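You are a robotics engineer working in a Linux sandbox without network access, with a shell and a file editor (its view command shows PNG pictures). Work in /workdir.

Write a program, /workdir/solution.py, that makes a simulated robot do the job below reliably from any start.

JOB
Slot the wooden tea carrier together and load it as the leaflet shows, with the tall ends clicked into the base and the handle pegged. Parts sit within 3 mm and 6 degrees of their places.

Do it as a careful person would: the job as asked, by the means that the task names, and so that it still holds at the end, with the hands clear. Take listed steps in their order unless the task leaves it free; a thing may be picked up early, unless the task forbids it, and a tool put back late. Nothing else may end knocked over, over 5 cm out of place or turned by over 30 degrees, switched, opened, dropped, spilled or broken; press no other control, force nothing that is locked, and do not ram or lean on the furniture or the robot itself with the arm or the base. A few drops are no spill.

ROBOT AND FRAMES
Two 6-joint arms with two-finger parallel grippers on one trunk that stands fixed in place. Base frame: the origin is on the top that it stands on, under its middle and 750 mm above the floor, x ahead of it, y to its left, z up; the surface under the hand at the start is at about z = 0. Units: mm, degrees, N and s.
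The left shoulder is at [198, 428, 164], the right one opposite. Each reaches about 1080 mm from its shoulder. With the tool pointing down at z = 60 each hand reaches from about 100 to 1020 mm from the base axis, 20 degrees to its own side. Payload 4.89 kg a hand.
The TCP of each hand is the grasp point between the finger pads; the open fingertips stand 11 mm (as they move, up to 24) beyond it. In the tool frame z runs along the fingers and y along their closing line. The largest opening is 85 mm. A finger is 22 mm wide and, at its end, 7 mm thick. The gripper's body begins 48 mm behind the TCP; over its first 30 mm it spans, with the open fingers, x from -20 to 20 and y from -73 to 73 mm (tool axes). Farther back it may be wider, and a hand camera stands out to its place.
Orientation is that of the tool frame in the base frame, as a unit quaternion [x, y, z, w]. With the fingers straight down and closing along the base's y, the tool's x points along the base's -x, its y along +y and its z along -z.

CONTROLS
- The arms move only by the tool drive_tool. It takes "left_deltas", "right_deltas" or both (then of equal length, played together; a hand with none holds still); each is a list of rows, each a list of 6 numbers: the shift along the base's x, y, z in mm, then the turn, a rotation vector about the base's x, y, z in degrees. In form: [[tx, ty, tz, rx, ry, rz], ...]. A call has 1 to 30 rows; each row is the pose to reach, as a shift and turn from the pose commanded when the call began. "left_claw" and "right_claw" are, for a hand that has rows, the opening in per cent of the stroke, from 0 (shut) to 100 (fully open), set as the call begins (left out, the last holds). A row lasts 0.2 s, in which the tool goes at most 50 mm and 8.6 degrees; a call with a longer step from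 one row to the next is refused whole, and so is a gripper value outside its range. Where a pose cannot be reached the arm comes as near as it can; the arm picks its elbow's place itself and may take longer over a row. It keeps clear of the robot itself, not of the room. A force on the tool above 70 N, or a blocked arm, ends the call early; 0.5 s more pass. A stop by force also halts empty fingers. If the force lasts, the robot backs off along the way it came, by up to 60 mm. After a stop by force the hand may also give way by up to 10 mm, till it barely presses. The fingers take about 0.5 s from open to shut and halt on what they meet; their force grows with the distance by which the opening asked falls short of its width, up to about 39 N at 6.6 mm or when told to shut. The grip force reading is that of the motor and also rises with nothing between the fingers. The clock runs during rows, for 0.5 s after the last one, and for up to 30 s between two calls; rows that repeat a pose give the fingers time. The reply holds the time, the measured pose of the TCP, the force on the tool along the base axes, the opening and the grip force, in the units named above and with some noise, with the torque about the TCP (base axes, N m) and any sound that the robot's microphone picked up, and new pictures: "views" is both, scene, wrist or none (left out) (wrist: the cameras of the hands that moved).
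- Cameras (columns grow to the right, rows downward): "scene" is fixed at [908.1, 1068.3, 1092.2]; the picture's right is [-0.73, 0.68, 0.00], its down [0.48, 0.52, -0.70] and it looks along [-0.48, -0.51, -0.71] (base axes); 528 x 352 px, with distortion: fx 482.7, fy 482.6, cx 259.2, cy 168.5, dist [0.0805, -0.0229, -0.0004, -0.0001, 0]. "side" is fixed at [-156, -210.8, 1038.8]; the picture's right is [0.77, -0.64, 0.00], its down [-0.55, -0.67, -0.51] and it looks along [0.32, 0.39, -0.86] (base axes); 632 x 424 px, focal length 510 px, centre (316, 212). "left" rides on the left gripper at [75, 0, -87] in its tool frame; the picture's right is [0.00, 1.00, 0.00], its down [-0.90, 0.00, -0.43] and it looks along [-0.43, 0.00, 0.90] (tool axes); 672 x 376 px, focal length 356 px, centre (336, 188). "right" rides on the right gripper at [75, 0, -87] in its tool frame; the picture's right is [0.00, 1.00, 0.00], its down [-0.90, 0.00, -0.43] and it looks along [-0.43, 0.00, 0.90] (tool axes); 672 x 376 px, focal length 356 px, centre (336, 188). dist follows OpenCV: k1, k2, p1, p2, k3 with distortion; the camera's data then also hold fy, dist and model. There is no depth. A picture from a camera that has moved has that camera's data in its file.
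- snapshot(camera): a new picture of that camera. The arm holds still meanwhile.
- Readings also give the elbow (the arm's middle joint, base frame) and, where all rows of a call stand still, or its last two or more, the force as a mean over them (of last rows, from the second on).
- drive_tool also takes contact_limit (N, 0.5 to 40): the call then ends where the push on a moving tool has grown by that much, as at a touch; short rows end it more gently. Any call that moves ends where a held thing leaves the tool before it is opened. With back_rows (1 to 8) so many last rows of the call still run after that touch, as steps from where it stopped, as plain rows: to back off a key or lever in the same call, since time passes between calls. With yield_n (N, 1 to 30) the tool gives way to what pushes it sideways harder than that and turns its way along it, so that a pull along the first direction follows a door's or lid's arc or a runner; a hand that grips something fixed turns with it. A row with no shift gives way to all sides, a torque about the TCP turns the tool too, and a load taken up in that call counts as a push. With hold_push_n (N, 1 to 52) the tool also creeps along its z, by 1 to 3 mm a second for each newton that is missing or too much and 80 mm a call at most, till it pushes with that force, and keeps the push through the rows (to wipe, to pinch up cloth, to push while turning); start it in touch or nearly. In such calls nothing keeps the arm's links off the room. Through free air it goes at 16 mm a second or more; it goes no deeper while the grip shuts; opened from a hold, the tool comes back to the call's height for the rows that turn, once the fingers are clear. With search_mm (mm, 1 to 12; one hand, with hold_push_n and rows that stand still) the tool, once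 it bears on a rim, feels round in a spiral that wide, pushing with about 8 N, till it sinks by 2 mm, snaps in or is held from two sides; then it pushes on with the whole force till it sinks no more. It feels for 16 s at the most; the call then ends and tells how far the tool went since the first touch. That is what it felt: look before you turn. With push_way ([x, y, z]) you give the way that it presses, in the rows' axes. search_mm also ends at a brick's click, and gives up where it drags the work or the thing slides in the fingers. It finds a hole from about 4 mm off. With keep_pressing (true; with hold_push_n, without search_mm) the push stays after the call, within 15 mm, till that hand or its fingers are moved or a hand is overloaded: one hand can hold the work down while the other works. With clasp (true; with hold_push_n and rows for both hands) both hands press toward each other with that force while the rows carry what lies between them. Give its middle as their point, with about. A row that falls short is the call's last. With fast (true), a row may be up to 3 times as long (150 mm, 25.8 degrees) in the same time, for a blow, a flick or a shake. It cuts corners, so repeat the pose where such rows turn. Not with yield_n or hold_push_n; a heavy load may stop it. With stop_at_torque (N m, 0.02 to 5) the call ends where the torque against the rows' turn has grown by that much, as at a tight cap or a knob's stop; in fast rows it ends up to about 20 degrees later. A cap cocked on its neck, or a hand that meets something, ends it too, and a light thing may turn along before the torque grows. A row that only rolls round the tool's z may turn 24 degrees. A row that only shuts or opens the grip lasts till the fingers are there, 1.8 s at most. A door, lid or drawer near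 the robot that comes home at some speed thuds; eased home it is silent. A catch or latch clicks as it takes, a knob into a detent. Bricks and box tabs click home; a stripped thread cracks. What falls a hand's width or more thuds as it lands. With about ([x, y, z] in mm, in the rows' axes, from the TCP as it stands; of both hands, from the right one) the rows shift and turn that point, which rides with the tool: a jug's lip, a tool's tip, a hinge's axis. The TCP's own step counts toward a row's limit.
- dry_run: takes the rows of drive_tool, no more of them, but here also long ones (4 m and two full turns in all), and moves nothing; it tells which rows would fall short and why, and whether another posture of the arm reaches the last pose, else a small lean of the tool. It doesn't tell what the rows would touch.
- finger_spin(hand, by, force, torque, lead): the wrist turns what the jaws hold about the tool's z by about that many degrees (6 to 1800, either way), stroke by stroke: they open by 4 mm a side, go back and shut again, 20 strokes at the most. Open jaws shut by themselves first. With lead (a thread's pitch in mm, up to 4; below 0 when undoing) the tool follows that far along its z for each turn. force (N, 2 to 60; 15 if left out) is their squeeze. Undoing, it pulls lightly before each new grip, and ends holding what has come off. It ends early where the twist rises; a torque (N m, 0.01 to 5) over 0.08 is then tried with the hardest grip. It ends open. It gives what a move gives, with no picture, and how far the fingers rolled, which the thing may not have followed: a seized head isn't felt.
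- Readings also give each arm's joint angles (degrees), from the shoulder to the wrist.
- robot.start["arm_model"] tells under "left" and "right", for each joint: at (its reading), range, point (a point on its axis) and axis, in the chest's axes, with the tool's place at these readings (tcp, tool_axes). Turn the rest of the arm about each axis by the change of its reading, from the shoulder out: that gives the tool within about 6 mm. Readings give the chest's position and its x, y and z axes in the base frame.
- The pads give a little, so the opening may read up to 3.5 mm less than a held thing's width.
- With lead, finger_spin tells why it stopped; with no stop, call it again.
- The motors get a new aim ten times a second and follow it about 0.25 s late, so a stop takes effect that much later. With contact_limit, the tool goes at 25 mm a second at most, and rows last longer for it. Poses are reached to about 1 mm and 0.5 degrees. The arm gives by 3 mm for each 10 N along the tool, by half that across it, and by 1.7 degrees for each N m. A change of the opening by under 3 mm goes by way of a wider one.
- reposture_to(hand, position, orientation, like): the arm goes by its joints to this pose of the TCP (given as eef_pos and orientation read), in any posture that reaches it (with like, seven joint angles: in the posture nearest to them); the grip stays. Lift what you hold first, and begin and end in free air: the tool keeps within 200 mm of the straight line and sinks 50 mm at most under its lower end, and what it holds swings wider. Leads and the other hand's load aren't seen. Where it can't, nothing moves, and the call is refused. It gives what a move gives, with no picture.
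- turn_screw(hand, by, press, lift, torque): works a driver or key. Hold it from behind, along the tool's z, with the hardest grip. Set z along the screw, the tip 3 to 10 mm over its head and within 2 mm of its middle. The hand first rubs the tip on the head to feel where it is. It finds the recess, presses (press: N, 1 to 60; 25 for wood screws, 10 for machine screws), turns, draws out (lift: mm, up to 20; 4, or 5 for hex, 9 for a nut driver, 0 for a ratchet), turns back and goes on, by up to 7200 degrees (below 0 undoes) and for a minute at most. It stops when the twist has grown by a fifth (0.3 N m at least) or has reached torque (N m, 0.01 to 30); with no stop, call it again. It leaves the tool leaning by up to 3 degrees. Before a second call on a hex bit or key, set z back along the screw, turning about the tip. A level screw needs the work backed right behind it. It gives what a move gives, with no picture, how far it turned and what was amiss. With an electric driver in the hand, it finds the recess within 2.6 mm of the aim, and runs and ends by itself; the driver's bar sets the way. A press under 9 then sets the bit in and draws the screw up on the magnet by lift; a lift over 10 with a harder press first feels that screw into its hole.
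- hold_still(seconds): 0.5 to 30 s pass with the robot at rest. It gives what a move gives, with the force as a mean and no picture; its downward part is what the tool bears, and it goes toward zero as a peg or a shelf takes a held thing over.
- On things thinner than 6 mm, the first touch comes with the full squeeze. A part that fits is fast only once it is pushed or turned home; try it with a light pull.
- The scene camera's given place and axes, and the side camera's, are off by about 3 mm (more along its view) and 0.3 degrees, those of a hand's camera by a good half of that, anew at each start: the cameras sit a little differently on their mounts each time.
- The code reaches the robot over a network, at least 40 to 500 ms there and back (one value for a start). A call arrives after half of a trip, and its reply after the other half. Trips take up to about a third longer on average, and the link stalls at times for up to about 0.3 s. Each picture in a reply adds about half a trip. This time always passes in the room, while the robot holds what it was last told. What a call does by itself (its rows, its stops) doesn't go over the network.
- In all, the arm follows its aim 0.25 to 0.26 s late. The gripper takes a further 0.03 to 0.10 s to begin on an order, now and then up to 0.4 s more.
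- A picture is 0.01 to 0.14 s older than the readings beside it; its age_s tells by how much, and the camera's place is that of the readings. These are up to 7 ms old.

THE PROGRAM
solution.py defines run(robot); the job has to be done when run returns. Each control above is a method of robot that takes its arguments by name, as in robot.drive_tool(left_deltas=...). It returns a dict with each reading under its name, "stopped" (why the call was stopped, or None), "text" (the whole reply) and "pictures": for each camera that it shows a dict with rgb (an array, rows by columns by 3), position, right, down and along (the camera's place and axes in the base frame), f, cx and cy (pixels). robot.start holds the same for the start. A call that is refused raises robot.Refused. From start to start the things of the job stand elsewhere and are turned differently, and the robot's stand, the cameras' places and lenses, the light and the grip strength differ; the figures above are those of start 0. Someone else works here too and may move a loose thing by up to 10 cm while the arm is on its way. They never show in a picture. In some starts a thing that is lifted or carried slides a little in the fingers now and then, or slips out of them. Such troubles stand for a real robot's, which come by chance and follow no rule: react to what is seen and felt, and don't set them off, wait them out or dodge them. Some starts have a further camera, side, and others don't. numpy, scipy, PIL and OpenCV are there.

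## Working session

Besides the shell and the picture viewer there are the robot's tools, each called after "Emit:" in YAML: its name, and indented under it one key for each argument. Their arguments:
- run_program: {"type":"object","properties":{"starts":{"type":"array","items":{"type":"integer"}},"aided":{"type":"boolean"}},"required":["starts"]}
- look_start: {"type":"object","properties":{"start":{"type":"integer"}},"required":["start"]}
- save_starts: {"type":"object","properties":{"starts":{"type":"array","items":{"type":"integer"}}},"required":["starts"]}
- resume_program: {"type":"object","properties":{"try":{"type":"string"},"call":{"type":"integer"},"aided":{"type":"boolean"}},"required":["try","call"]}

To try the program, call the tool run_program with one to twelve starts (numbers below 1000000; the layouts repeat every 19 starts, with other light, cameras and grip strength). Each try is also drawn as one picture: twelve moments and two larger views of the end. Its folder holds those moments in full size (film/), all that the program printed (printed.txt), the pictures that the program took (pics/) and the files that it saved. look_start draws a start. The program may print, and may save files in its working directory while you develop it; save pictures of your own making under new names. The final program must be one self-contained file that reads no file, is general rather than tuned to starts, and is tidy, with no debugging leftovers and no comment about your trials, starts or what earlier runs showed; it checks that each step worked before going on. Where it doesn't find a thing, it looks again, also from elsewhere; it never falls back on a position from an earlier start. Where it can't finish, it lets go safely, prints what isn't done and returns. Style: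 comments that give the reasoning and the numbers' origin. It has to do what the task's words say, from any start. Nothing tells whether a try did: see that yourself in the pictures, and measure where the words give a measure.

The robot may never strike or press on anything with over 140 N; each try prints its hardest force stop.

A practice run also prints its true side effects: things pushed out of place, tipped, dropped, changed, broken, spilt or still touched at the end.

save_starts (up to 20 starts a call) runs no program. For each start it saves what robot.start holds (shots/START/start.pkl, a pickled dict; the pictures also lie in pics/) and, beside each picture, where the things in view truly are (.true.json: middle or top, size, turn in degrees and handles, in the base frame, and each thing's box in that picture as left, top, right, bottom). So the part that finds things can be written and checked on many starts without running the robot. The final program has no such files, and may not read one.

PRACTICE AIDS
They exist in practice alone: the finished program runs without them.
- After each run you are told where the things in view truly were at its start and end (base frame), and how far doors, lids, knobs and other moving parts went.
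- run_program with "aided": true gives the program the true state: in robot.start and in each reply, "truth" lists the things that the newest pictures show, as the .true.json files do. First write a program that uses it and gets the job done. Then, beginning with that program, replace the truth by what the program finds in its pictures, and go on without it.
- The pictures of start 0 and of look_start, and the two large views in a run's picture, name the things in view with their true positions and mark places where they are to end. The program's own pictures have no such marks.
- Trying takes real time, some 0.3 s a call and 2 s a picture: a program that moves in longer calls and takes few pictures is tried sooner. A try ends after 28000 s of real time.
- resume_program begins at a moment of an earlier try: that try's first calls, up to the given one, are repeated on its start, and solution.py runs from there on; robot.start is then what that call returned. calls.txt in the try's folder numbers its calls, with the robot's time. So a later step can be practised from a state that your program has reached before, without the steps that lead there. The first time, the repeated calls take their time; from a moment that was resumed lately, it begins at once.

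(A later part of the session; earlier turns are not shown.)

```bash
cd /workdir; wc -l src/*.py; cat src/a_geometry.py src/b_arms.py
```

```text
   406 src/a_geometry.py
   199 src/b_arms.py
   340 src/c_motion.py
   282 src/d_vision.py
   222 src/e_find.py
   236 src/f_eyes.py
   262 src/g_plan.py
   579 src/h_job.py
  2526 total
"""Slots the wooden tea carrier together and loads it, in the leaflet's order.

The hand cameras find the parts and fit their edge models. Each grasp and path is chosen with
a model of both arms and of what stands on the table. Joints are made by feel, because their
play (0.4 mm a side) is finer than the arms' steps, and each is checked before the next one.
Units: mm, degrees, N. A pose is a 4 x 4 matrix in the base frame unless it is named otherwise.
"""
import collections
import functools
import heapq
import itertools

import cv2
import numpy as np
from scipy import ndimage
from scipy.spatial import cKDTree
from scipy.spatial.transform import Rotation

X, Y, Z = np.eye(3)


class Trouble(Exception):
    """A step did not work out; the text says what was seen or felt."""


class Missing(Trouble):
    """Things that belong together are not where they were believed to be."""

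    def __init__(self, group, text=None):
        super().__init__(text or f"the {group[0].name} is not where it was")
        self.group = group


class NoWay(Trouble):
    """No free way was found, or the robot would not follow it; nothing was touched."""


# ---------------------------------------------------------------------------------------------
# Poses
# ---------------------------------------------------------------------------------------------

def pose(x=0.0, y=0.0, z=0.0, yaw=0.0, pitch=0.0, roll=0.0):
    T = np.eye(4)
    T[:3, :3] = Rotation.from_euler("ZYX", [yaw, pitch, roll], degrees=True).as_matrix()
    T[:3, 3] = x, y, z
    return T


def inv(T):
    out = np.eye(4)
    out[:3, :3] = T[:3, :3].T
    out[:3, 3] = -T[:3, :3].T @ T[:3, 3]
    return out


def apply(T, points):
    return np.asarray(points, float) @ T[:3, :3].T + T[:3, 3]


def twist(step):
    """The pose for a shift and a rotation vector, six numbers."""
    T = np.eye(4)
    T[:3, :3] = Rotation.from_rotvec(step[3:], degrees=True).as_matrix()
    T[:3, 3] = step[:3]
    return T


def untwist(T):
    return np.r_[T[:3, 3], Rotation.from_matrix(T[:3, :3]).as_rotvec(degrees=True)]


def moved(T, shift):
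    out = T.copy()
    out[:3, 3] += shift
    return out


def delta(start, end):
    """The shift and turn in base axes from one pose to another: a row of drive_tool."""
    turn = Rotation.from_matrix(end[:3, :3] @ start[:3, :3].T)
    return np.r_[end[:3, 3] - start[:3, 3], turn.as_rotvec(degrees=True)]


def between(start, end, share):
    step = delta(start, end) * share
    T = twist(step)
    T[:3, :3] = T[:3, :3] @ start[:3, :3]
    T[:3, 3] += start[:3, 3]
    return T


def norm(v):
    return np.linalg.norm(v, axis=-1)


def unit(v):
    return v / np.maximum(norm(v), 1e-9)[..., None]


def yaw_of(T):
    return np.degrees(np.arctan2(T[1, 0], T[0, 0]))


def tilt_of(T):
    return np.degrees(np.arccos(np.clip(T[2, 2], -1, 1)))


def wrap(angle, period=360):
    return (angle + period / 2) % period - period / 2


def beads(start, end, spacing):
    """Evenly spaced points from start to end, both included."""
    start, end = np.array(start, float), np.array(end, float)
    return np.linspace(start, end, max(2, int(np.ceil(norm(end - start) / spacing)) + 1))


FINGERS_DOWN = pose(pitch=180)  # the tool's z down and its camera on the side of -x


def tool_at(x, y, z, yaw=0.0, lean=0.0):
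    """A tool pose. A lean above 0 points the fingers away from the camera's side."""
    return pose(x, y, z, yaw, -lean) @ FINGERS_DOWN


# ---------------------------------------------------------------------------------------------
# Shapes: solids to keep clear of, balls for when they are carried, and edges to look for
# ---------------------------------------------------------------------------------------------

def lift_outline(points, axis, level):
    """Points of a flat outline in space; the outline's axes are the two other than `axis`."""
    return np.insert(np.asarray(points, float), axis, level, axis=1)


def outward_normals(outline):
    sides = np.roll(outline, -1, 0) - outline
    area = np.sum(outline[:, 0] * sides[:, 1] - outline[:, 1] * sides[:, 0])
    return unit(np.c_[sides[:, 1], -sides[:, 0]]) * np.sign(area)


class Solid:
    """A convex outline drawn out along one axis from low to high."""

    def __init__(self, outline, axis, low, high):
        outline = np.array(outline, float)
        sides = outward_normals(outline)
        self.normals = np.vstack([lift_outline(sides, axis, 0), np.eye(3)[axis], -np.eye(3)[axis]])
        self.offsets = np.r_[np.sum(sides * outline, 1), high, -low]
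        self.corners = np.vstack([lift_outline(outline, axis, level) for level in (low, high)])

    def distance(self, points):
        heights = points @ self.normals.T - self.offsets
        side, cap = heights[..., :-2].max(-1), heights[..., -2:].max(-1)
        outside = np.hypot(np.maximum(side, 0), np.maximum(cap, 0))
        return outside + np.minimum(np.maximum(side, cap), 0)

    def hides(self, eye, points, grow):
        """Whether the solid, grown all round, stands between the eye and each point."""
        room = self.offsets + grow - self.normals @ eye
        rate = (points - eye) @ self.normals.T
        rate[np.abs(rate) < 1e-9] = 1e-9
        reach = room / rate
        enter = np.where(rate < 0, reach, 0).max(1)
        leave = np.where(rate > 0, reach, 1).min(1)
        return np.maximum(enter, 0) < np.minimum(leave, 1)


def block(x0, x1, y0, y1, z0, z1):
    return Solid([(x0, y0), (x1, y0), (x1, y1), (x0, y1)], 2, z0, z1)


def drum(radius, z0, z1):
    angles = np.radians(np.arange(0, 360, 22.5))
    return Solid(radius * np.c_[np.cos(angles), np.sin(angles)], 2, z0, z1)


def mirrored(half):
    """An outline that is symmetric about its second axis, from its right half."""
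    return list(half) + [(-a, b) for a, b in reversed(half)]


def outline_edges(outline, axis, low, high, hole=False):
    """Edges of a drawn-out outline as (start, end, one face's normal, the other's)."""
    outline = np.array(outline, float)
    sides = lift_outline(outward_normals(outline), axis, 0) * (-1 if hole else 1)
    lower, upper = (lift_outline(outline, axis, level) for level in (low, high))
    cap, edges = np.eye(3)[axis], []
    for i in range(len(outline)):
        j = (i + 1) % len(outline)
        edges += [(lower[i], lower[j], sides[i], -cap), (upper[i], upper[j], sides[i], cap)]
        if sides[i] @ sides[j] < 0.8:
            edges.append((lower[j], upper[j], sides[i], sides[j]))
    return edges


class Shape:
    """A thing's form in its own frame, whose origin is the middle of its foot.

    edges are straight; rings are (x, radius, z, +1 for an outer or -1 for an inner rim, +1 if
    the flat face looks up); walls are (radius, z, radius, z) of turned surfaces, which show
    only their contour.
    """

    def __init__(self, name, solids, balls=(), edges=(), rings=(), walls=(), pitch=4.0):
        self.name, self.solids, self.walls = name, solids, walls
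        self.balls = np.array(balls, float).reshape(-1, 4)
        corners = np.vstack([solid.corners for solid in solids])
        self.low, self.high = corners.min(0), corners.max(0)
        self.middle, self.radius = (self.low + self.high) / 2, norm(self.high - self.low) / 2
        self.box = np.array(list(itertools.product(*zip(self.low, self.high))))  # odd ones on top
        self.round = len(walls) > 0
        rows = []  # point, tangent, two normals, number of the edge
        for number, (start, end, first, second) in enumerate(edges):
            start, end = np.array(start, float), np.array(end, float)
            length = norm(end - start)
            along = (end - start) / length
            if length >= 5:  # shorter edges drown in the blur of their corners
                spacing = pitch if length > 20 else 1.5
                rows += [np.r_[point, along, first, second, number]
                         for point in beads(start + 2 * along, end - 2 * along, spacing)]
        for number, (x, radius, z, outer, up) in enumerate(rings, len(edges)):
            for a in np.linspace(0, 2 * np.pi, int(np.clip(2.5 * radius, 20, 56)), False):
                out = np.array([np.cos(a), np.sin(a), 0])
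                rows.append(np.r_[radius * out + (x, 0, z), np.cross(Z, out), outer * out, up * Z,
                                  number])
        self.samples = np.array(rows).reshape(-1, 13)

    def distance(self, points):
        return np.min([solid.distance(points) for solid in self.solids], 0)

    def edges_seen_from(self, eye):
        """Points, tangents and edge numbers of the edges that face the eye (own frame)."""
        s = self.samples
        sight = unit(eye - s[:, :3])
        s = s[np.maximum(np.sum(sight * s[:, 6:9], 1), np.sum(sight * s[:, 9:12], 1)) > 0.05]
        parts = [s[:, [0, 1, 2, 3, 4, 5, 12]]]
        away, heading = max(norm(eye[:2]), 1e-6), np.arctan2(eye[1], eye[0])
        for number, (r0, z0, r1, z1) in enumerate(self.walls):
            # The contour lies where the wall's normal is square to the line of sight.
            slope = (r1 - r0) / (z1 - z0)
            cosine = (r0 + slope * (eye[2] - z0)) / away
            for side in (-1, 1) if abs(cosine) < 0.95 else ():
                a = heading + side * np.arccos(cosine)
                ends = [np.array([r * np.cos(a), r * np.sin(a), z]) for r, z in ((r0, z0), (r1, z1))]
                points = beads(*ends, 2.5)
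                tail = np.r_[unit(ends[1] - ends[0]), -3 * number - side - 2]
                parts.append(np.c_[points, np.tile(tail, (len(points), 1))])
        s = np.vstack(parts)
        return s[:, :3], s[:, 3:6], s[:, 6]


def balls_along(path, radius, spacing):
    return [(*point, radius) for start, end in zip(path, path[1:])
            for point in beads(start, end, spacing)]


# The kit's sizes, measured on hand-camera pictures redrawn on a millimetre grid.
BASE_TOP, GROOVE_FLOOR = 18.0, 8.0
END_GROOVE, CROSS_GROOVE, RAIL_NOTCH = 114.0, 38.0, 74.0  # from the carrier's middle
WINDOW = 115.0     # the middle of a tall end's 20 x 16 window above its foot
PEG_HOLE = 130.0   # from the bar's middle
PEG_SHAFT = 24.0   # the length of a peg below its head
RACK_FLOOR, BAR_REST = 5.0, 24.0  # where boards stand in their racks and the bar lies on its own


def notched(level, depth, places):
    """Outline points, toward -x, of 9 mm notches with 2.5 mm chamfers; depth < 0 cuts down."""
    lip = np.sign(depth) * 2.5
    return [(x + dx, level + dz) for x in sorted(places, reverse=True) for dx, dz in (
        (7, 0), (4.5, lip), (4.5, depth), (-4.5, depth), (-4.5, lip), (-7, 0))]


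def board(name, outline, pieces, holes=()):
    """An 8 mm board along x. The solid pieces are convex and leave the notches filled."""
    edges = outline_edges(outline, 1, -4, 4)
    for hole in holes:
        edges += outline_edges(hole, 1, -4, 4, hole=True)
    balls = []
    for piece in pieces:
        piece = np.array(piece, float)
        inner = lift_outline(piece - 4 * np.sign(piece - piece.mean(0)), 1, 0)
        balls += balls_along([*inner, inner[0]], 4.5, 14)
    return Shape(name, [Solid(piece, 1, -4, 4) for piece in pieces], balls, edges)


def plain_board(name, half, height, top=(), bottom=()):
    outline = ([(half, 0), (half, height)] + notched(height, -21, top)
               + [(-half, height), (-half, 0)] + notched(0, 21.5, bottom)[::-1])
    return board(name, outline, [mirrored([(half, 0), (half, height)])])


def tall_end():
    neck = [(25, 100), (22.5, 125), (19.5, 131), (13, 134)]
    outline = mirrored([(90, 0), (90, 52)] + notched(52, -21, [RAIL_NOTCH]) + [(55, 52)] + neck)
    pieces = [mirrored([(90, 0), (90, 52)]), mirrored([(55, 52), (25, 100)]), mirrored(neck)]
    return board("tall end", outline, pieces, [mirrored([(10, WINDOW - 8), (10, WINDOW + 8)])])


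def grooved_base():
    def top_edges(x, half_x, half_y, hole):
        outline = [(x + a * half_x, b * half_y) for a, b in ((-1, -1), (1, -1), (1, 1), (-1, 1))]
        edges = outline_edges(outline, 2, 0, BASE_TOP, hole)
        return [edge for edge in edges if min(edge[0][2], edge[1][2]) > 0]

    edges = top_edges(0, 134, 98, False)
    for x in (-END_GROOVE, -CROSS_GROOVE, CROSS_GROOVE, END_GROOVE):
        edges += top_edges(x, 4.5, 90.6, True)
    rim = [(x, y, 10) for x, y in ((-125, -89), (125, -89), (125, 89), (-125, 89), (-125, -89))]
    return Shape("base", [block(-134, 134, -98, 98, 0, BASE_TOP)], balls_along(rim, 9.5, 12), edges)


def handle_bar():
    outline = mirrored([(146, -9), (149, -6), (149, 6), (146, 9)])
    edges = outline_edges(outline, 2, 0, 14)
    edges = [edge for edge in edges if max(abs(edge[0][0]), abs(edge[1][0])) < 149]
    for end in (-1, 1):  # the tips are chamfered by 3 mm all round
        edges += [((149 * end, -6, z), (149 * end, 6, z), end * X, up * Z)
                  for z, up in ((11, 1), (3, -1))]
        edges += [((149 * end, 6 * side, 3), (149 * end, 6 * side, 11), end * X, side * Y)
                  for side in (-1, 1)]
    return Shape("handle bar", [block(-146, 146, -9, 9, 0, 14)],
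                 balls_along([(-141, 0, 7), (141, 0, 7)], 9, 12), edges,
                 rings=[(x, 4.4, 14, -1, 1) for x in (-PEG_HOLE, PEG_HOLE)])


def rack(name, half_x, half_y, height):
    outline = mirrored([(half_x, -half_y), (half_x, half_y)])
    edges = [edge for edge in outline_edges(outline, 2, 0, height) if edge[3][2] > 0]
    return Shape(name, [block(-half_x, half_x, -half_y, half_y, 0, height)], edges=edges)


def leaflet():
    """420 x 300 mm, leaning back at 60 degrees over a foot 200 deep; origin under its lower edge."""
    corners = [(0, -210, 2), (0, 210, 2), (150, 210, 262), (150, -210, 262)]
    face = np.array([-0.866, 0, 0.5])
    edges = [(corners[i - 1], corners[i], face, face) for i in range(4)]
    return Shape("leaflet", [Solid([(0, 0), (200, 0), (152, 262), (149, 262)], 1, -210, 210)],
                 edges=edges, pitch=8)


def turned(name, steps, rings, walls, edges=()):
    """A round thing; steps are (radius, z0, z1) of the drums that make it up."""
    balls = []
    for radius, z0, z1 in steps:
        small = min(radius, 6.0, (z1 - z0) / 2)
        count = 1 if small == radius else int(np.ceil(radius / 2))
        for a in np.linspace(0, 2 * np.pi, count, False):
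            foot = (radius - small) * np.array([np.cos(a), np.sin(a), 0])
            balls += balls_along([foot + (z0 + small) * Z, foot + (z1 - small) * Z], small, 16)
    return Shape(name, [drum(*step) for step in steps], balls, edges,
                 [(0, *ring) for ring in rings], walls)


def creamer():
    """A belly under a flared rim, which is drawn out toward +x for the spout."""
    edges = []
    for side in (-1, 1):  # the rim shows as a bright line with two edges
        rim = [(28 + side, -2.5), (28 + side, 2.5)] + [
            (21.6 + 1.2 * side) * np.array([np.cos(a), np.sin(a)]) for a in np.radians(np.linspace(44, 316, 15))]
        edges += [edge for edge in outline_edges(rim, 2, 0, 74, hole=side < 0) if edge[3][2] > 0]
    return turned("creamer", [(26.5, 0, 42), (22.5, 42, 74)], [],
                  [(26.5, 9, 26.5, 22), (26, 29, 21, 48)], edges)


BASE, TALL_END, BAR, LEAFLET = grooved_base(), tall_end(), handle_bar(), leaflet()
CROSS = plain_board("cross board", 90, 52, top=(-RAIL_NOTCH, 0, RAIL_NOTCH))
CENTRE = plain_board("centre board", 108, 42, bottom=(-CROSS_GROOVE, CROSS_GROOVE))
RAIL = plain_board("side rail", 128, 42,
                   bottom=(-END_GROOVE, -CROSS_GROOVE, CROSS_GROOVE, END_GROOVE))
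END_RACK, RAIL_RACK = rack("end rack", 99, 77, 18), rack("rail rack", 135, 57, 18)
BAR_RACK = rack("bar rack", 110, 36, BAR_REST)
PEG = turned("peg", [(3.7, 0, PEG_SHAFT), (7.5, PEG_SHAFT, 50)],
             [(6.8, 49, 1, 1), (7.3, PEG_SHAFT + 0.5, 1, -1), (2.2, 0, 1, -1)],
             [(7.5, 25, 7.5, 46), (3.7, 5, 3.7, 20)])
CUP = turned("cup", [(22, 0, 20), (25.5, 20, 40), (27.5, 40, 68)],
             [(27.5, 68, 1, 1), (24.3, 68, -1, 1)], [(22.5, 4, 27.3, 40), (27.5, 44, 27.5, 65)])
POT = turned("sugar pot", [(27, 0, 58)],
             [(27, 58, 1, 1), (23.5, 58, -1, 1), (26.5, 1.5, 1, -1)], [(27, 5, 27, 55)])
CREAMER = creamer()
LID = turned("lid", [(27, 0, 10), (7.5, 10, 27)],
             [(26.8, 10, 1, 1), (27, 7, 1, -1), (7.3, 26, 1, 1)], [(7.5, 15, 7.5, 24)])

# The camera mast between the arms: foot, bracket and pole.
MAST = Shape("mast", [drum(56, 0, 75), block(-120, 80, -34, 34, 70, 112),
                      Solid([(-21, 100), (15, 100), (-210, 1050), (-246, 1050)], 1, -18, 18)])


class Thing:
    """Something on the table, in a hand or in the carrier, and where it is believed to be."""

    def __init__(self, shape, at):
        self.shape, self.pose = shape, at
        self.name = shape.name
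        self.group = [self]  # the things that it stands in or with, itself included

    @property
    def middle(self):
        return apply(self.pose, self.shape.middle)

    def leave(self):
        self.group.remove(self)
        self.group = [self]

    def join(self, host):
        self.group = host.group
        self.group.append(self)


# ---------------------------------------------------------------------------------------------
# The arms: kinematics and room
# ---------------------------------------------------------------------------------------------

OPEN = 85.0  # the full stroke


def fingertip(gap):
    """How far the tips stand beyond the TCP: the pads swing on 57 mm links, from 24 to 11."""
    return 24 - 54.6 * (1 - np.sqrt(1 - ((gap / 2 - 5.2) / 57.15) ** 2))


def linkage(gap):
    """(y, z) in the tool frame of one finger's root, outer pivot and knuckle."""
    tip = fingertip(gap)
    knuckle = np.interp(gap, (0, 30, OPEN), (56, 61, 65)), -np.interp(gap, (0, 30, OPEN), (63, 72, 86))
    return (gap / 2 + 8, tip - 42), (gap / 2 + 26, tip - 50), knuckle


@functools.cache
def hand_balls(gap):
    """The gripper with its camera as balls in the tool frame, from its silhouettes."""
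    tip, (root, pivot, knuckle) = fingertip(gap), linkage(gap)
    balls = [(0, y, z, 20) for y, z in ((-7, -68), (7, -68), (-22, -80), (22, -80))]
    balls += [(25 * np.cos(a), 25 * np.sin(a), -111, 15) for a in np.arange(8) * np.pi / 4]
    balls += [(0, 0, -135, 40), (81, 0, -97, 20), (60, 0, -108, 10), (46, 0, -115, 10),
              (-39, 0, -95, 19), (-39, 0, -108, 19)]
    for side in (-1, 1):
        for x in (-7.5, 0, 7.5):
            y = side * (gap / 2 + 3.6)
            balls += balls_along([(x, y, tip - 3.6), (x, y, tip - 33)], 3.6, 8)
        for x in (-1, 1):
            y = side * (gap / 2 + 9)
            balls += balls_along([(4 * x, y, tip - 11), (4 * x, y, tip - 34)], 4.7, 8)
            path = [(8.5 * x, side * y, z) for y, z in ((18, -66), root, pivot, knuckle)]
            balls += balls_along(path, 8.5, 14)
    return np.array(balls, float)


@functools.cache
def hand_shape(gap):
    """The gripper as solids in the tool frame, for what it hides."""
    tip, (root, pivot, knuckle) = fingertip(gap), linkage(gap)
    solids = [block(-20, 20, -28, 28, -100, -48), drum(38, -200, -97)]
    for side in (-1, 1):
        def piece(points, half):
            points = np.array(points, np.float32) * np.float32([side, 1])
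            return Solid(cv2.convexHull(points)[:, 0], 0, -half, half)

        inner = gap / 2
        solids += [piece([(inner, tip), (inner + 7, tip), (inner, tip - 38), (inner + 7, tip - 38)], 11),
                   piece([(inner + y, tip - z) for y in (7, 14) for z in (5, 45)], 8),
                   piece([np.add(point, (y, z)) for point in ((18, -66), root, pivot, knuckle)
                          for y in (-7, 7) for z in (-7, 7)], 18)]
    return Shape("hand", solids)


class Arm:
    """One arm: its joints, its gripper and what that holds."""

    def __init__(self, name, model, chest):
        self.name, self.side = name, 1 if name == "right" else -1
        points = np.array(model["point"]) + chest
        self.hub = np.round(points[0])  # on the first axis, level with the shoulder
        across = unit(points[1] - points[0])
        self.offsets = (points[[1, 3, 5]] - points[0]) @ across  # upper arm, forearm, wrist
        self.upper = np.sqrt(norm(points[3] - points[1]) ** 2 - np.diff(self.offsets)[0] ** 2)
        self.fore = norm(points[4] - points[3])
        tcp, fingers = np.array(model["tcp"]) + chest, np.array(model["tool_axes"][2])
        self.tool_length = (tcp - points[5]) @ fingers
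        self.wrist = norm(tcp - self.tool_length * fingers - points[5])
        # Limits with 4 degrees to spare, and away from the stretched elbow and the straight
        # wrist, where small tool moves need large joint moves.
        self.limits = np.delete(np.array(model["range"]), 2, 0) + (4, -4)
        self.limits[2, 0], self.limits[4] = 18, (25, 155)
        self.q, self.tool, self.gap = np.zeros(6), np.eye(4), OPEN
        self.held, self.grip = None, None  # a thing, and its pose in the tool frame
        self.lens = np.eye(4)              # the reported camera in the tool frame
        self.eye = np.eye(4)               # the true camera in the frame of the reported one
        self.level = 0.0                   # what to add to the heights that this arm reports

    def frames(self, q):
        """The joints' places, the shoulder's side and the tool's poses for rows of angles."""
        a = np.radians(np.atleast_2d(q)).T[:, :, None]
        ahead = np.cos(a[0]) * X + self.side * np.sin(a[0]) * Y
        across = self.side * np.cross(Z, ahead)

        def toward(angle):
            return np.sin(angle) * ahead + np.cos(angle) * Z

        elbow = self.hub + self.upper * toward(a[1])
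        wrist1 = elbow + self.fore * toward(a[1] + a[2])
        link = toward(a[1] + a[2] - a[3] + np.pi / 2)
        wrist2 = wrist1 + self.offsets[2] * across
        wrist3 = wrist2 + self.wrist * link
        z = np.sin(a[4]) * toward(a[1] + a[2] - a[3] + np.pi) + np.cos(a[4]) * across
        x = -np.cos(a[5]) * link - self.side * np.sin(a[5]) * np.cross(z, link)
        tools = np.tile(np.eye(4), (len(x), 1, 1))
        tools[:, :3] = np.stack([x, np.cross(z, x), z, wrist3 + self.tool_length * z], 2)
        return (elbow, wrist1, wrist2, wrist3, link, ahead, across), tools

    def tools(self, q):
        return self.frames(q)[1]

    def solve(self, tools):
        """Joint angles in the elbow-up posture for tool poses; NaN where there are none."""
        tools = np.asarray(tools).reshape(-1, 4, 4)
        x, z = tools[:, :3, 0], tools[:, :3, 2]
        w = tools[:, :3, 3] - self.tool_length * z - self.hub
        with np.errstate(invalid="ignore", divide="ignore"):
            share = self.offsets[2] / norm(w[:, :2])
            share[share > 0.85] = np.nan  # the first joint would have to race here
            heading = np.arctan2(w[:, 1], w[:, 0]) - self.side * np.arcsin(share)
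            ahead = np.c_[np.cos(heading), np.sin(heading), 0 * heading]
            bend = np.arccos(np.sum(z * self.side * np.cross(Z, ahead), 1))
            pitch = np.arctan2(-np.sum(z * ahead, 1), -z[:, 2])
            link = np.cos(pitch)[:, None] * ahead - np.sin(pitch)[:, None] * Z
            w = w - self.wrist * link
            out, up = np.sum(w * ahead, 1), w[:, 2]
            elbow = np.arccos((out ** 2 + up ** 2 - self.upper ** 2 - self.fore ** 2)
                              / (2 * self.upper * self.fore))
            shoulder = np.arctan2(out, up) - np.arctan2(self.fore * np.sin(elbow),
                                                        self.upper + self.fore * np.cos(elbow))
            roll = np.arctan2(-self.side * np.sum(x * np.cross(z, link), 1), -np.sum(x * link, 1))
            q = np.degrees(np.c_[self.side * heading, shoulder, elbow, shoulder + elbow - pitch,
                                 bend, roll])
            q[:, 0] = wrap(q[:, 0])
            q[~np.all((q > self.limits[:, 0]) & (q < self.limits[:, 1]), 1)] = np.nan
        return q

    def link_balls(self, q):
        """Balls of the column, upper arm, forearm and wrist for rows of angles, and the tools.

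        The radii are those of the housings and tubes as the scene camera shows them; toward the
        elbow they are 20 mm more, since the robot's own guard keeps that much further off there.
        """
        (elbow, wrist1, wrist2, wrist3, link, ahead, across), tools = self.frames(q)
        hub, z = self.hub + 0 * elbow, tools[:, :3, 2]
        outer, inner = self.offsets[0] * across, self.offsets[1] * across

        def row(start, end, radius, count):
            centres = np.linspace(start, end, count, axis=1)
            return np.concatenate([centres, np.full((len(centres), count, 1), radius)], 2)

        cap = [row(hub + outer + 46 * across + 38 * (np.cos(a) * ahead + np.sin(a) * Z),
                   hub, 22, 1) for a in np.arange(8) * np.pi / 4]
        groups = ([row(hub * (1, 1, 0), hub * (1, 1, 0), 77, 1),
                   row(hub * (1, 1, 0.3), hub + 10 * Z, 64, 5)],
                  [row(hub + 0.5 * outer, hub + outer, 62, 3), *cap,
                   row(hub + outer, elbow + outer, np.linspace(50, 74, 13)[:, None], 13),
                   row(elbow + 1.1 * outer, elbow + inner, 74, 5)],
                  [row(elbow + inner, wrist1 + inner, 42, 13),
                   row(elbow + inner, 0.8 * elbow + 0.2 * wrist1 + inner, 56, 3)],
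                  [row(wrist1 - 20 * across, wrist2, 44, 6), row(wrist2 - 22 * link, wrist3, 44, 5),
                   row(wrist3 - 22 * z, wrist3 + 80 * z, 43, 5)])
        return [np.concatenate(group, 1) for group in groups], tools

    def carried_balls(self, tools, gap, load=None):
        """Balls of the gripper and of its load, (shape, pose in the tool frame), at tool poses."""
        def place(balls):
            centres = balls[:, :3] @ tools[:, :3, :3].transpose(0, 2, 1) + tools[:, None, :3, 3]
            return np.concatenate([centres, np.tile(balls[:, 3:], (len(tools), 1, 1))], 2)

        held = np.zeros((0, 4))
        if load:
            held = np.c_[apply(load[1], load[0].balls[:, :3]), load[0].balls[:, 3]]
        return place(hand_balls(round(gap))), place(held)

    @property
    def load(self):
        return (self.held.shape, self.grip) if self.held else None

    def all_balls(self, q):
        links, tools = self.link_balls(q)
        return np.concatenate([*links, *self.carried_balls(tools, self.gap, self.load)], 1)[0]


def gaps_between(first, second):
    """The least gap, for each configuration, between two sets of balls."""
    if not first.shape[-2] or not second.shape[-2]:
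        return np.full(len(first), np.inf)
    a, b = first[..., :3], second[..., :3]
    squares = (np.sum(a * a, -1)[..., None] + np.sum(b * b, -1)[..., None, :]
               - 2 * a @ np.swapaxes(b, -1, -2))
    gaps = np.sqrt(np.maximum(squares, 0)) - first[..., 3:] - second[..., None, :, 3]
    return gaps.min((-1, -2))


def gaps_to(things, balls, enough=60.0):
    """The least gap, for each configuration, from balls to things; exact up to `enough`."""
    gaps = np.full(balls.shape[:2], enough)
    for thing in things:
        near = norm(balls[..., :3] - thing.middle) - balls[..., 3] < thing.shape.radius + enough
        if near.any():
            found = thing.shape.distance(apply(inv(thing.pose), balls[near][:, :3]))
            gaps[near] = np.minimum(gaps[near], found - balls[near][:, 3])
    return gaps.min(1, initial=enough)
```

```bash
cd /workdir; cat src/c_motion.py
```

```text
# ---------------------------------------------------------------------------------------------
# Moving
# ---------------------------------------------------------------------------------------------

ROW_SHIFT, ROW_TURN = 45.0, 8.0  # a little under what a row may do
TRAVEL_MARGIN = 20.0   # to things, for fast moves: these cut corners by some 10 mm
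ROBOT_MARGIN = 26.0    # the robot's own guard stops the arm at about 20 mm by this model
OVER_ALL = 165.0       # above the tallest thing that somebody may move (a tall end, 142)
TUCKED = -20, 55, 35, 90, 0  # the joints after the first: the hand 640 high, 220 from the column
TABLE_X = -90.0, 680.0  # a load stays over this part of the table, in case it slips

# Where the arms do not go: the chairs behind the table and the wall beyond it.
KEEP_OUT = [Thing(Shape("chairs", [block(-900, -260, -1200, 1200, -300, 200)]), np.eye(4)),
            Thing(Shape("wall", [block(860, 1200, -1500, 1500, -300, 1500)]), np.eye(4)),
            Thing(MAST, np.eye(4))]
GROUND = Thing(Shape("table", [block(-130, 700, -900, 900, -30, 0)]), np.eye(4))


def sweep(poses, shift=12.0, turn=4.0):
    """Poses close enough together to check the straight runs between the given ones."""
    out = [poses[0]]
    for start, end in zip(poses, poses[1:]):
        step = delta(start, end)
        count = int(np.ceil(max(norm(step[:3]) / shift, norm(step[3:]) / turn, 1)))
        out += [between(start, end, (i + 1) / count) for i in range(count)]
    return np.array(out)


def camera_pose(picture):
    T = np.eye(4)
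    T[:3] = np.array([picture[key] for key in ("right", "down", "along", "position")]).T
    T[:3, :3] = Rotation.from_matrix(T[:3, :3]).as_matrix()
    return T


def eased(length):
    """Shares of a run that is `length` full rows long; it starts and ends with short rows."""
    count = int(np.ceil(length + min(1.6, 3 * length) + 1e-6))
    steps = np.minimum(0.25 + 0.4 * np.minimum(np.arange(count), np.arange(count)[::-1]), 1)
    while steps.sum() < length:
        steps = np.insert(steps, len(steps) // 2, 1.0)
    return np.cumsum(steps) / steps.sum()


class Run:
    """Straight runs of the tool close to things, with the opening and the load that it has.

    `gripped` may touch the fingers, and `bearing` may touch the load.
    """

    def __init__(self, poses, gap, load=None, gripped=(), bearing=(), margin=2.0):
        self.poses, self.gap, self.load = poses, gap, load
        self.gripped, self.bearing, self.margin = gripped, bearing, margin


class Rig:
    """The two arms among the things on the table."""

    def __init__(self, robot):
        self.robot, start = robot, robot.start
        chest = np.array(start["chest position"])
        self.arms = [Arm(name, start["arm_model"][name], chest) for name in ("left", "right")]
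        self.things = []
        self.guesses = []  # solids to keep clear of where things are not yet found
        self.robot_margin = ROBOT_MARGIN
        self.clicks = 0  # the catches that were heard to take, less those heard to let go
        self.random = np.random.default_rng(0)
        self.read(start)
        for arm in self.arms:
            arm.aim = arm.tool
            arm.lens = inv(arm.tool) @ camera_pose(start["pictures"][arm.name])

    def other(self, arm):
        return self.arms[arm is self.arms[0]]

    def listen(self, reply):
        for line in reply.get("text", "").splitlines():
            if line.startswith("heard"):
                self.clicks += line.count("snap") - line.count("pop")
        return reply

    def read(self, reply):
        for arm in self.arms:
            arm.tool = np.eye(4)
            arm.tool[:3, :3] = Rotation.from_quat(reply[arm.name + "_orientation"]).as_matrix()
            arm.tool[:3, 3] = reply[arm.name + "_eef_pos"] + arm.level * Z
            arm.q = np.delete(reply[arm.name + "_joint angles"], 2)
            arm.gap = min(reply[arm.name + "_finger_gap"], OPEN)
            arm.force = np.array(reply[arm.name + "_force"])
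            arm.torque = np.array(reply[arm.name + "_wrist_torque"])
            if arm.held:
                arm.held.pose = arm.tool @ arm.grip
        return reply

    # --- room ---

    def slack(self, arm, q, run=None, partner=None):
        """For rows of angles, the clearance beyond what is needed; below 0 they are not free.

        Without a run, the hand is as it is now and needs room to travel. `partner` gives
        the other arm's balls where it is not to be taken as it stands.
        """
        run = run or Run(None, arm.gap, arm.load, margin=TRAVEL_MARGIN)
        other = self.other(arm)
        (column, upper, fore, wrist), tools = arm.link_balls(q)
        hand, load = arm.carried_balls(tools, run.gap, run.load)
        links, end = np.concatenate([upper, fore, wrist], 1), np.concatenate([hand, load], 1)
        moving = np.concatenate([links, end], 1)
        things = [thing for thing in self.things + self.guesses if thing not in (arm.held, other.held)]
        partner = other.all_balls(other.q) if partner is None else partner
        gaps = [gaps_to(things, links) - 8,
                gaps_to([t for t in things if t not in run.gripped], hand) - run.margin,
                gaps_to([t for t in things if t not in (*run.gripped, *run.bearing)], load)
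                - run.margin,
                gaps_to(KEEP_OUT, moving) - 15,
                gaps_between(end, np.concatenate([column, upper], 1)) - self.robot_margin,
                gaps_between(np.concatenate([fore, wrist], 1), column) - self.robot_margin,
                gaps_between(end, fore) - 10,
                gaps_between(moving, partner) - self.robot_margin,
                (links[..., 2] - links[..., 3]).min(1) - 20,
                (hand[..., 2] - hand[..., 3]).min(1) - min(run.margin, 10) + 1]
        if run.load:
            middle = (tools @ run.load[1])[:, 0] @ np.r_[run.load[0].middle, 1]
            gaps += [middle - TABLE_X[0], TABLE_X[1] - middle]
            if not run.bearing:
                gaps.append((load[..., 2] - load[..., 3]).min(1) - run.margin)
        return np.min(gaps, 0)

    def least_slack(self, arm):
        """A plan that was free for a thing on the table has to hold when it sits a little
        differently in the hand; the last part of its way is made by feel."""
        return -4.0 if arm.held else 0.0

    def room_for(self, arm, runs, partner=None):
        """The least slack along the runs, or the first found to be too little; -inf where the arm
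        cannot follow them."""
        angles = [arm.solve(sweep(run.poses)) for run in runs]
        if any(np.isnan(q).any() or np.abs(np.diff(q, axis=0)).max(initial=0) > 40 for q in angles):
            return -np.inf
        least = np.inf
        for run, q in zip(runs, angles):
            for part in (q[-1:], q[:-1]):  # the end is the likeliest to be tight
                if len(part) and least >= self.least_slack(arm):
                    least = min(least, self.slack(arm, part, run, partner).min())
        return least

    def post(self, arm):
        """The balls of an arm that stay where they are however it moves."""
        return arm.link_balls(arm.q)[0][0][0]

    # --- planning ---

    def free(self, arm, path, allowance):
        """Whether a path of straight legs in joint space is free."""
        for start, end in zip(path, path[1:]):
            q = beads(start, end, 3.0)
            for part in (q[1::5], np.delete(q, np.s_[1::5], 0)):
                if not len(part):
                    continue
                # An end that is itself tight may be left or neared, but not made tighter.
                allowed = np.min([np.where(norm(part - at) < 25, spare, 0) for at, spare in allowance], 0)
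                if (self.slack(arm, part) < allowed).any():
                    return False
        return True

    def route(self, arm, goal, wander):
        """Joint angles from here to the goal: straight, else up and over, else with the swing of
        the first joint apart, else by wandering."""
        start = arm.q
        allowance = [(q, min(self.slack(arm, q)[0] - 2, 0)) for q in (start, goal)]
        if self.free(arm, [start, goal], allowance):
            return [start, goal]
        ends = arm.tools(np.array([start, goal]))
        detours = [arm.solve([moved(T, max(height - T[2, 3], 0) * Z) for T in ends])
                   for height in (300, 380, 460, 540)]
        detours += [[np.r_[start[0], goal[1:]]], [np.r_[goal[0], start[1:]]]]
        for detour in detours:
            path = [start, *detour, goal]
            if not np.isnan(detour).any() and self.free(arm, path, allowance):
                return path
        trees = [[start]], [[goal]]  # each entry is a path from the tree's root
        for turn in range(wander):
            heading, out = np.radians(self.random.uniform(-180, 180)), self.random.uniform(250, 700)
            spot = arm.hub + out * np.array([np.cos(heading), np.sin(heading), 0])
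            q = arm.solve(tool_at(*spot[:2], self.random.uniform(250, 600),
                                  self.random.uniform(-180, 180)))[0]
            if np.isnan(q[0]) or self.slack(arm, q)[0] < 0:
                continue
            reached = []
            for tree in trees:
                near = sorted(tree, key=lambda path: norm(path[-1] - q))[:3]
                path = next((p for p in near if self.free(arm, [p[-1], q], allowance)), None)
                if path:
                    tree.append(path + [q])
                    reached.append(path)
            if len(reached) == 2:
                return reached[0] + [q] + reached[1][::-1]
        return None

    def rests(self, arm):
        """Joint angles in which the idle arm can wait, the nearest first."""
        swings = sorted(range(-160, 161, 16), key=lambda swing: abs(swing - arm.q[0]))
        return [np.r_[swing, TUCKED] for swing in swings]

    def clear_of(self, arm, runs):
        """A test of whether the other arm, at given angles, leaves this one room for the runs."""
        links, tools = arm.link_balls(np.vstack([arm.solve(sweep(run.poses, 30, 10)) for run in runs]))
        balls = [np.concatenate([*links, *arm.carried_balls(tools, max(run.gap for run in runs))], 1)]
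        balls += [arm.carried_balls(sweep(run.poses, 30, 10), run.gap, run.load)[1] for run in runs]

        def clear(q):
            partner = self.other(arm).all_balls(q)
            return all(gaps_between(some, partner).min() > self.robot_margin + 2 for some in balls)

        return clear

    def rests_for(self, arm, runs):
        """Yields the other arm's rests that leave this one room for the runs."""
        other, clear = self.other(arm), self.clear_of(arm, runs)
        for q in self.rests(other):
            if clear(q) and self.slack(other, q, partner=self.post(arm))[0] >= 0:
                yield q

    def way_to(self, arm, goal, rests, wander):
        """(arm, path) for the other arm to one of its rests, and for this one to the goal."""
        other = self.other(arm)
        here = other.q
        for rest in rests:
            if rest is here or self.slack(other, rest)[0] >= 0:
                aside = [here] if rest is here else self.route(other, rest, wander // 4)
                if aside:
                    other.q = rest
                    path = self.route(arm, goal, wander)
                    other.q = here
                    if path:
                        return [(other, aside), (arm, path)]
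                wander //= 2
        return None

    def travel(self, arm, target, runs=(), alone=False):
        """Takes the hand through free air to a pose. Unless it is to move alone, the other arm
        is tucked away where it leaves room for the way there and for the runs that follow."""
        goal, here = arm.solve(target)[0], arm.q
        runs = [*runs, Run([target], arm.gap, arm.load)]
        if self.room_for(arm, runs, None if alone else self.post(self.other(arm))) < self.least_slack(arm):
            raise NoWay(f"no room for the {arm.name} hand at {target[:3, 3].round()}")
        rests = [self.other(arm).q] if alone else list(self.rests_for(arm, runs))
        # An arm that stands in the other's way steps aside first: low if it has a load to keep.
        low = (-10, 95, 85, 90, here[5]) if arm.held else TUCKED
        steps = [] if alone else [np.r_[here[0] + swing, low] for swing in (0, -30, 30, -60, 60)]
        for step, wander in [(here, 0), *((q, 0) for q in steps), (here, 120)]:
            if step is here or abs(step[0]) < 160 and self.slack(arm, step)[0] >= 0:
                aside = [here] if step is here else self.route(arm, step, 0)
                arm.q = step
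                paths = aside and self.way_to(arm, goal, rests, wander)
                arm.q = here
                if paths:
                    for mover, path in [(arm, aside), *paths]:
                        self.follow(mover, path)
                    return
        raise NoWay(f"no free way for the {arm.name} hand to {target[:3, 3].round()}")

    # --- driving ---

    def drive(self, arm, poses, opening=None, **options):
        """One call of drive_tool through the poses. Returns its reply."""
        options[arm.name + "_deltas"] = [delta(arm.aim, T).tolist() for T in poses]
        if opening is not None:
            options[arm.name + "_claw"] = float(np.clip(100 * opening / OPEN, 0, 100))
        try:
            reply = self.read(self.listen(self.robot.drive_tool(**options)))
        except self.robot.Refused as refusal:
            raise NoWay(f"the robot refused a move: {refusal}") from refusal
        # Rows count from the pose last commanded. After a stop that is where the tool stands.
        arm.aim = poses[-1]
        if reply["stopped"] or "hold_push_n" in options or "out of reach" in reply["text"]:
            arm.aim = arm.tool
        for hand in self.arms:
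            if hand.held and hand.gap < 2.5:  # the thinnest hold is 5.9 mm
                thing, hand.held = hand.held, None
                raise Missing([thing], f"the {thing.name} slipped out of the {hand.name} hand")
        return reply

    def drive_all(self, arm, poses):
        """Drives through free air; anything that stops the hand there is a trouble."""
        turn = sum(norm(delta(a, b)[3:]) for a, b in zip([arm.aim, *poses], poses))
        most = 30 if turn < 170 else 21  # a rotation vector stands for half a turn at most
        for part in np.array_split(np.array(poses), int(np.ceil(len(poses) / most))):
            reply = self.drive(arm, part)
            if reply["stopped"]:
                raise Trouble(f"the {arm.name} hand was stopped on its way: {reply['stopped']}")
            if "out of reach" in reply["text"] and norm(delta(part[-1], arm.tool)) > 3:
                raise NoWay(f"the {arm.name} hand fell short of {part[-1][:3, 3].round()}")

    def follow(self, arm, path):
        poses = []
        for start, end in zip(path, path[1:]):
            if np.abs(end - start).max() < 0.6:
                continue
            tools = arm.tools(np.linspace(start, end, 40))
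            steps = np.array([delta(a, b) for a, b in zip(tools, tools[1:])])
            rows = np.r_[0, np.cumsum(np.max([norm(steps[:, :3]) / ROW_SHIFT, norm(steps[:, 3:]) / ROW_TURN,
                                              np.full(39, np.abs(end - start).max() / 39 / 14)], 0))]
            shares = np.interp(eased(rows[-1]) * rows[-1], rows, np.linspace(0, 1, 40))
            poses += list(arm.tools(start + shares[:, None] * (end - start)))
        if poses:
            self.drive_all(arm, poses)

    def line(self, arm, *targets, speed=ROW_SHIFT):
        """Straight moves through free air, with rows of `speed` mm at most."""
        poses = []
        for start, end in zip([arm.aim, *targets], targets):
            step = delta(start, end)
            length = max(norm(step[:3]) / speed, norm(step[3:]) / ROW_TURN, 0.01)
            poses += [between(start, end, share) for share in eased(length)]
        self.drive_all(arm, poses)

    def feel(self, arm, target, limit, step=4.0):
        """A slow straight move that ends at a touch of `limit` N. Returns whether it did."""
        move = delta(arm.aim, target)
        count = int(np.clip(np.ceil(max(norm(move[:3]) / step, norm(move[3:]) / 1.5)), 1, 30))
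        rows = [between(arm.aim, target, (i + 1) / count) for i in range(count)]
        return bool(self.drive(arm, rows, contact_limit=limit)["stopped"])

    def settle(self, arm, target, point=(0, 0, 0), within=0.5):
        """Corrects the aim until a point that rides on the tool reads right. The joints stick
        and slip by about 0.7 mm, so three corrections do all that can be done."""
        for _ in range(3):
            off = apply(target, point) - apply(arm.tool, point)
            turn = delta(arm.tool, target)[3:]
            if norm(off) < within and norm(turn) < 0.3:
                break
            aim = target @ inv(arm.tool) @ arm.aim
            self.drive(arm, [*sweep([arm.aim, aim], 8, 3)[1:], aim])

    def open(self, arm, gap):
        if abs(arm.gap - gap) > 1.5:
            self.drive(arm, [arm.aim], gap)
```

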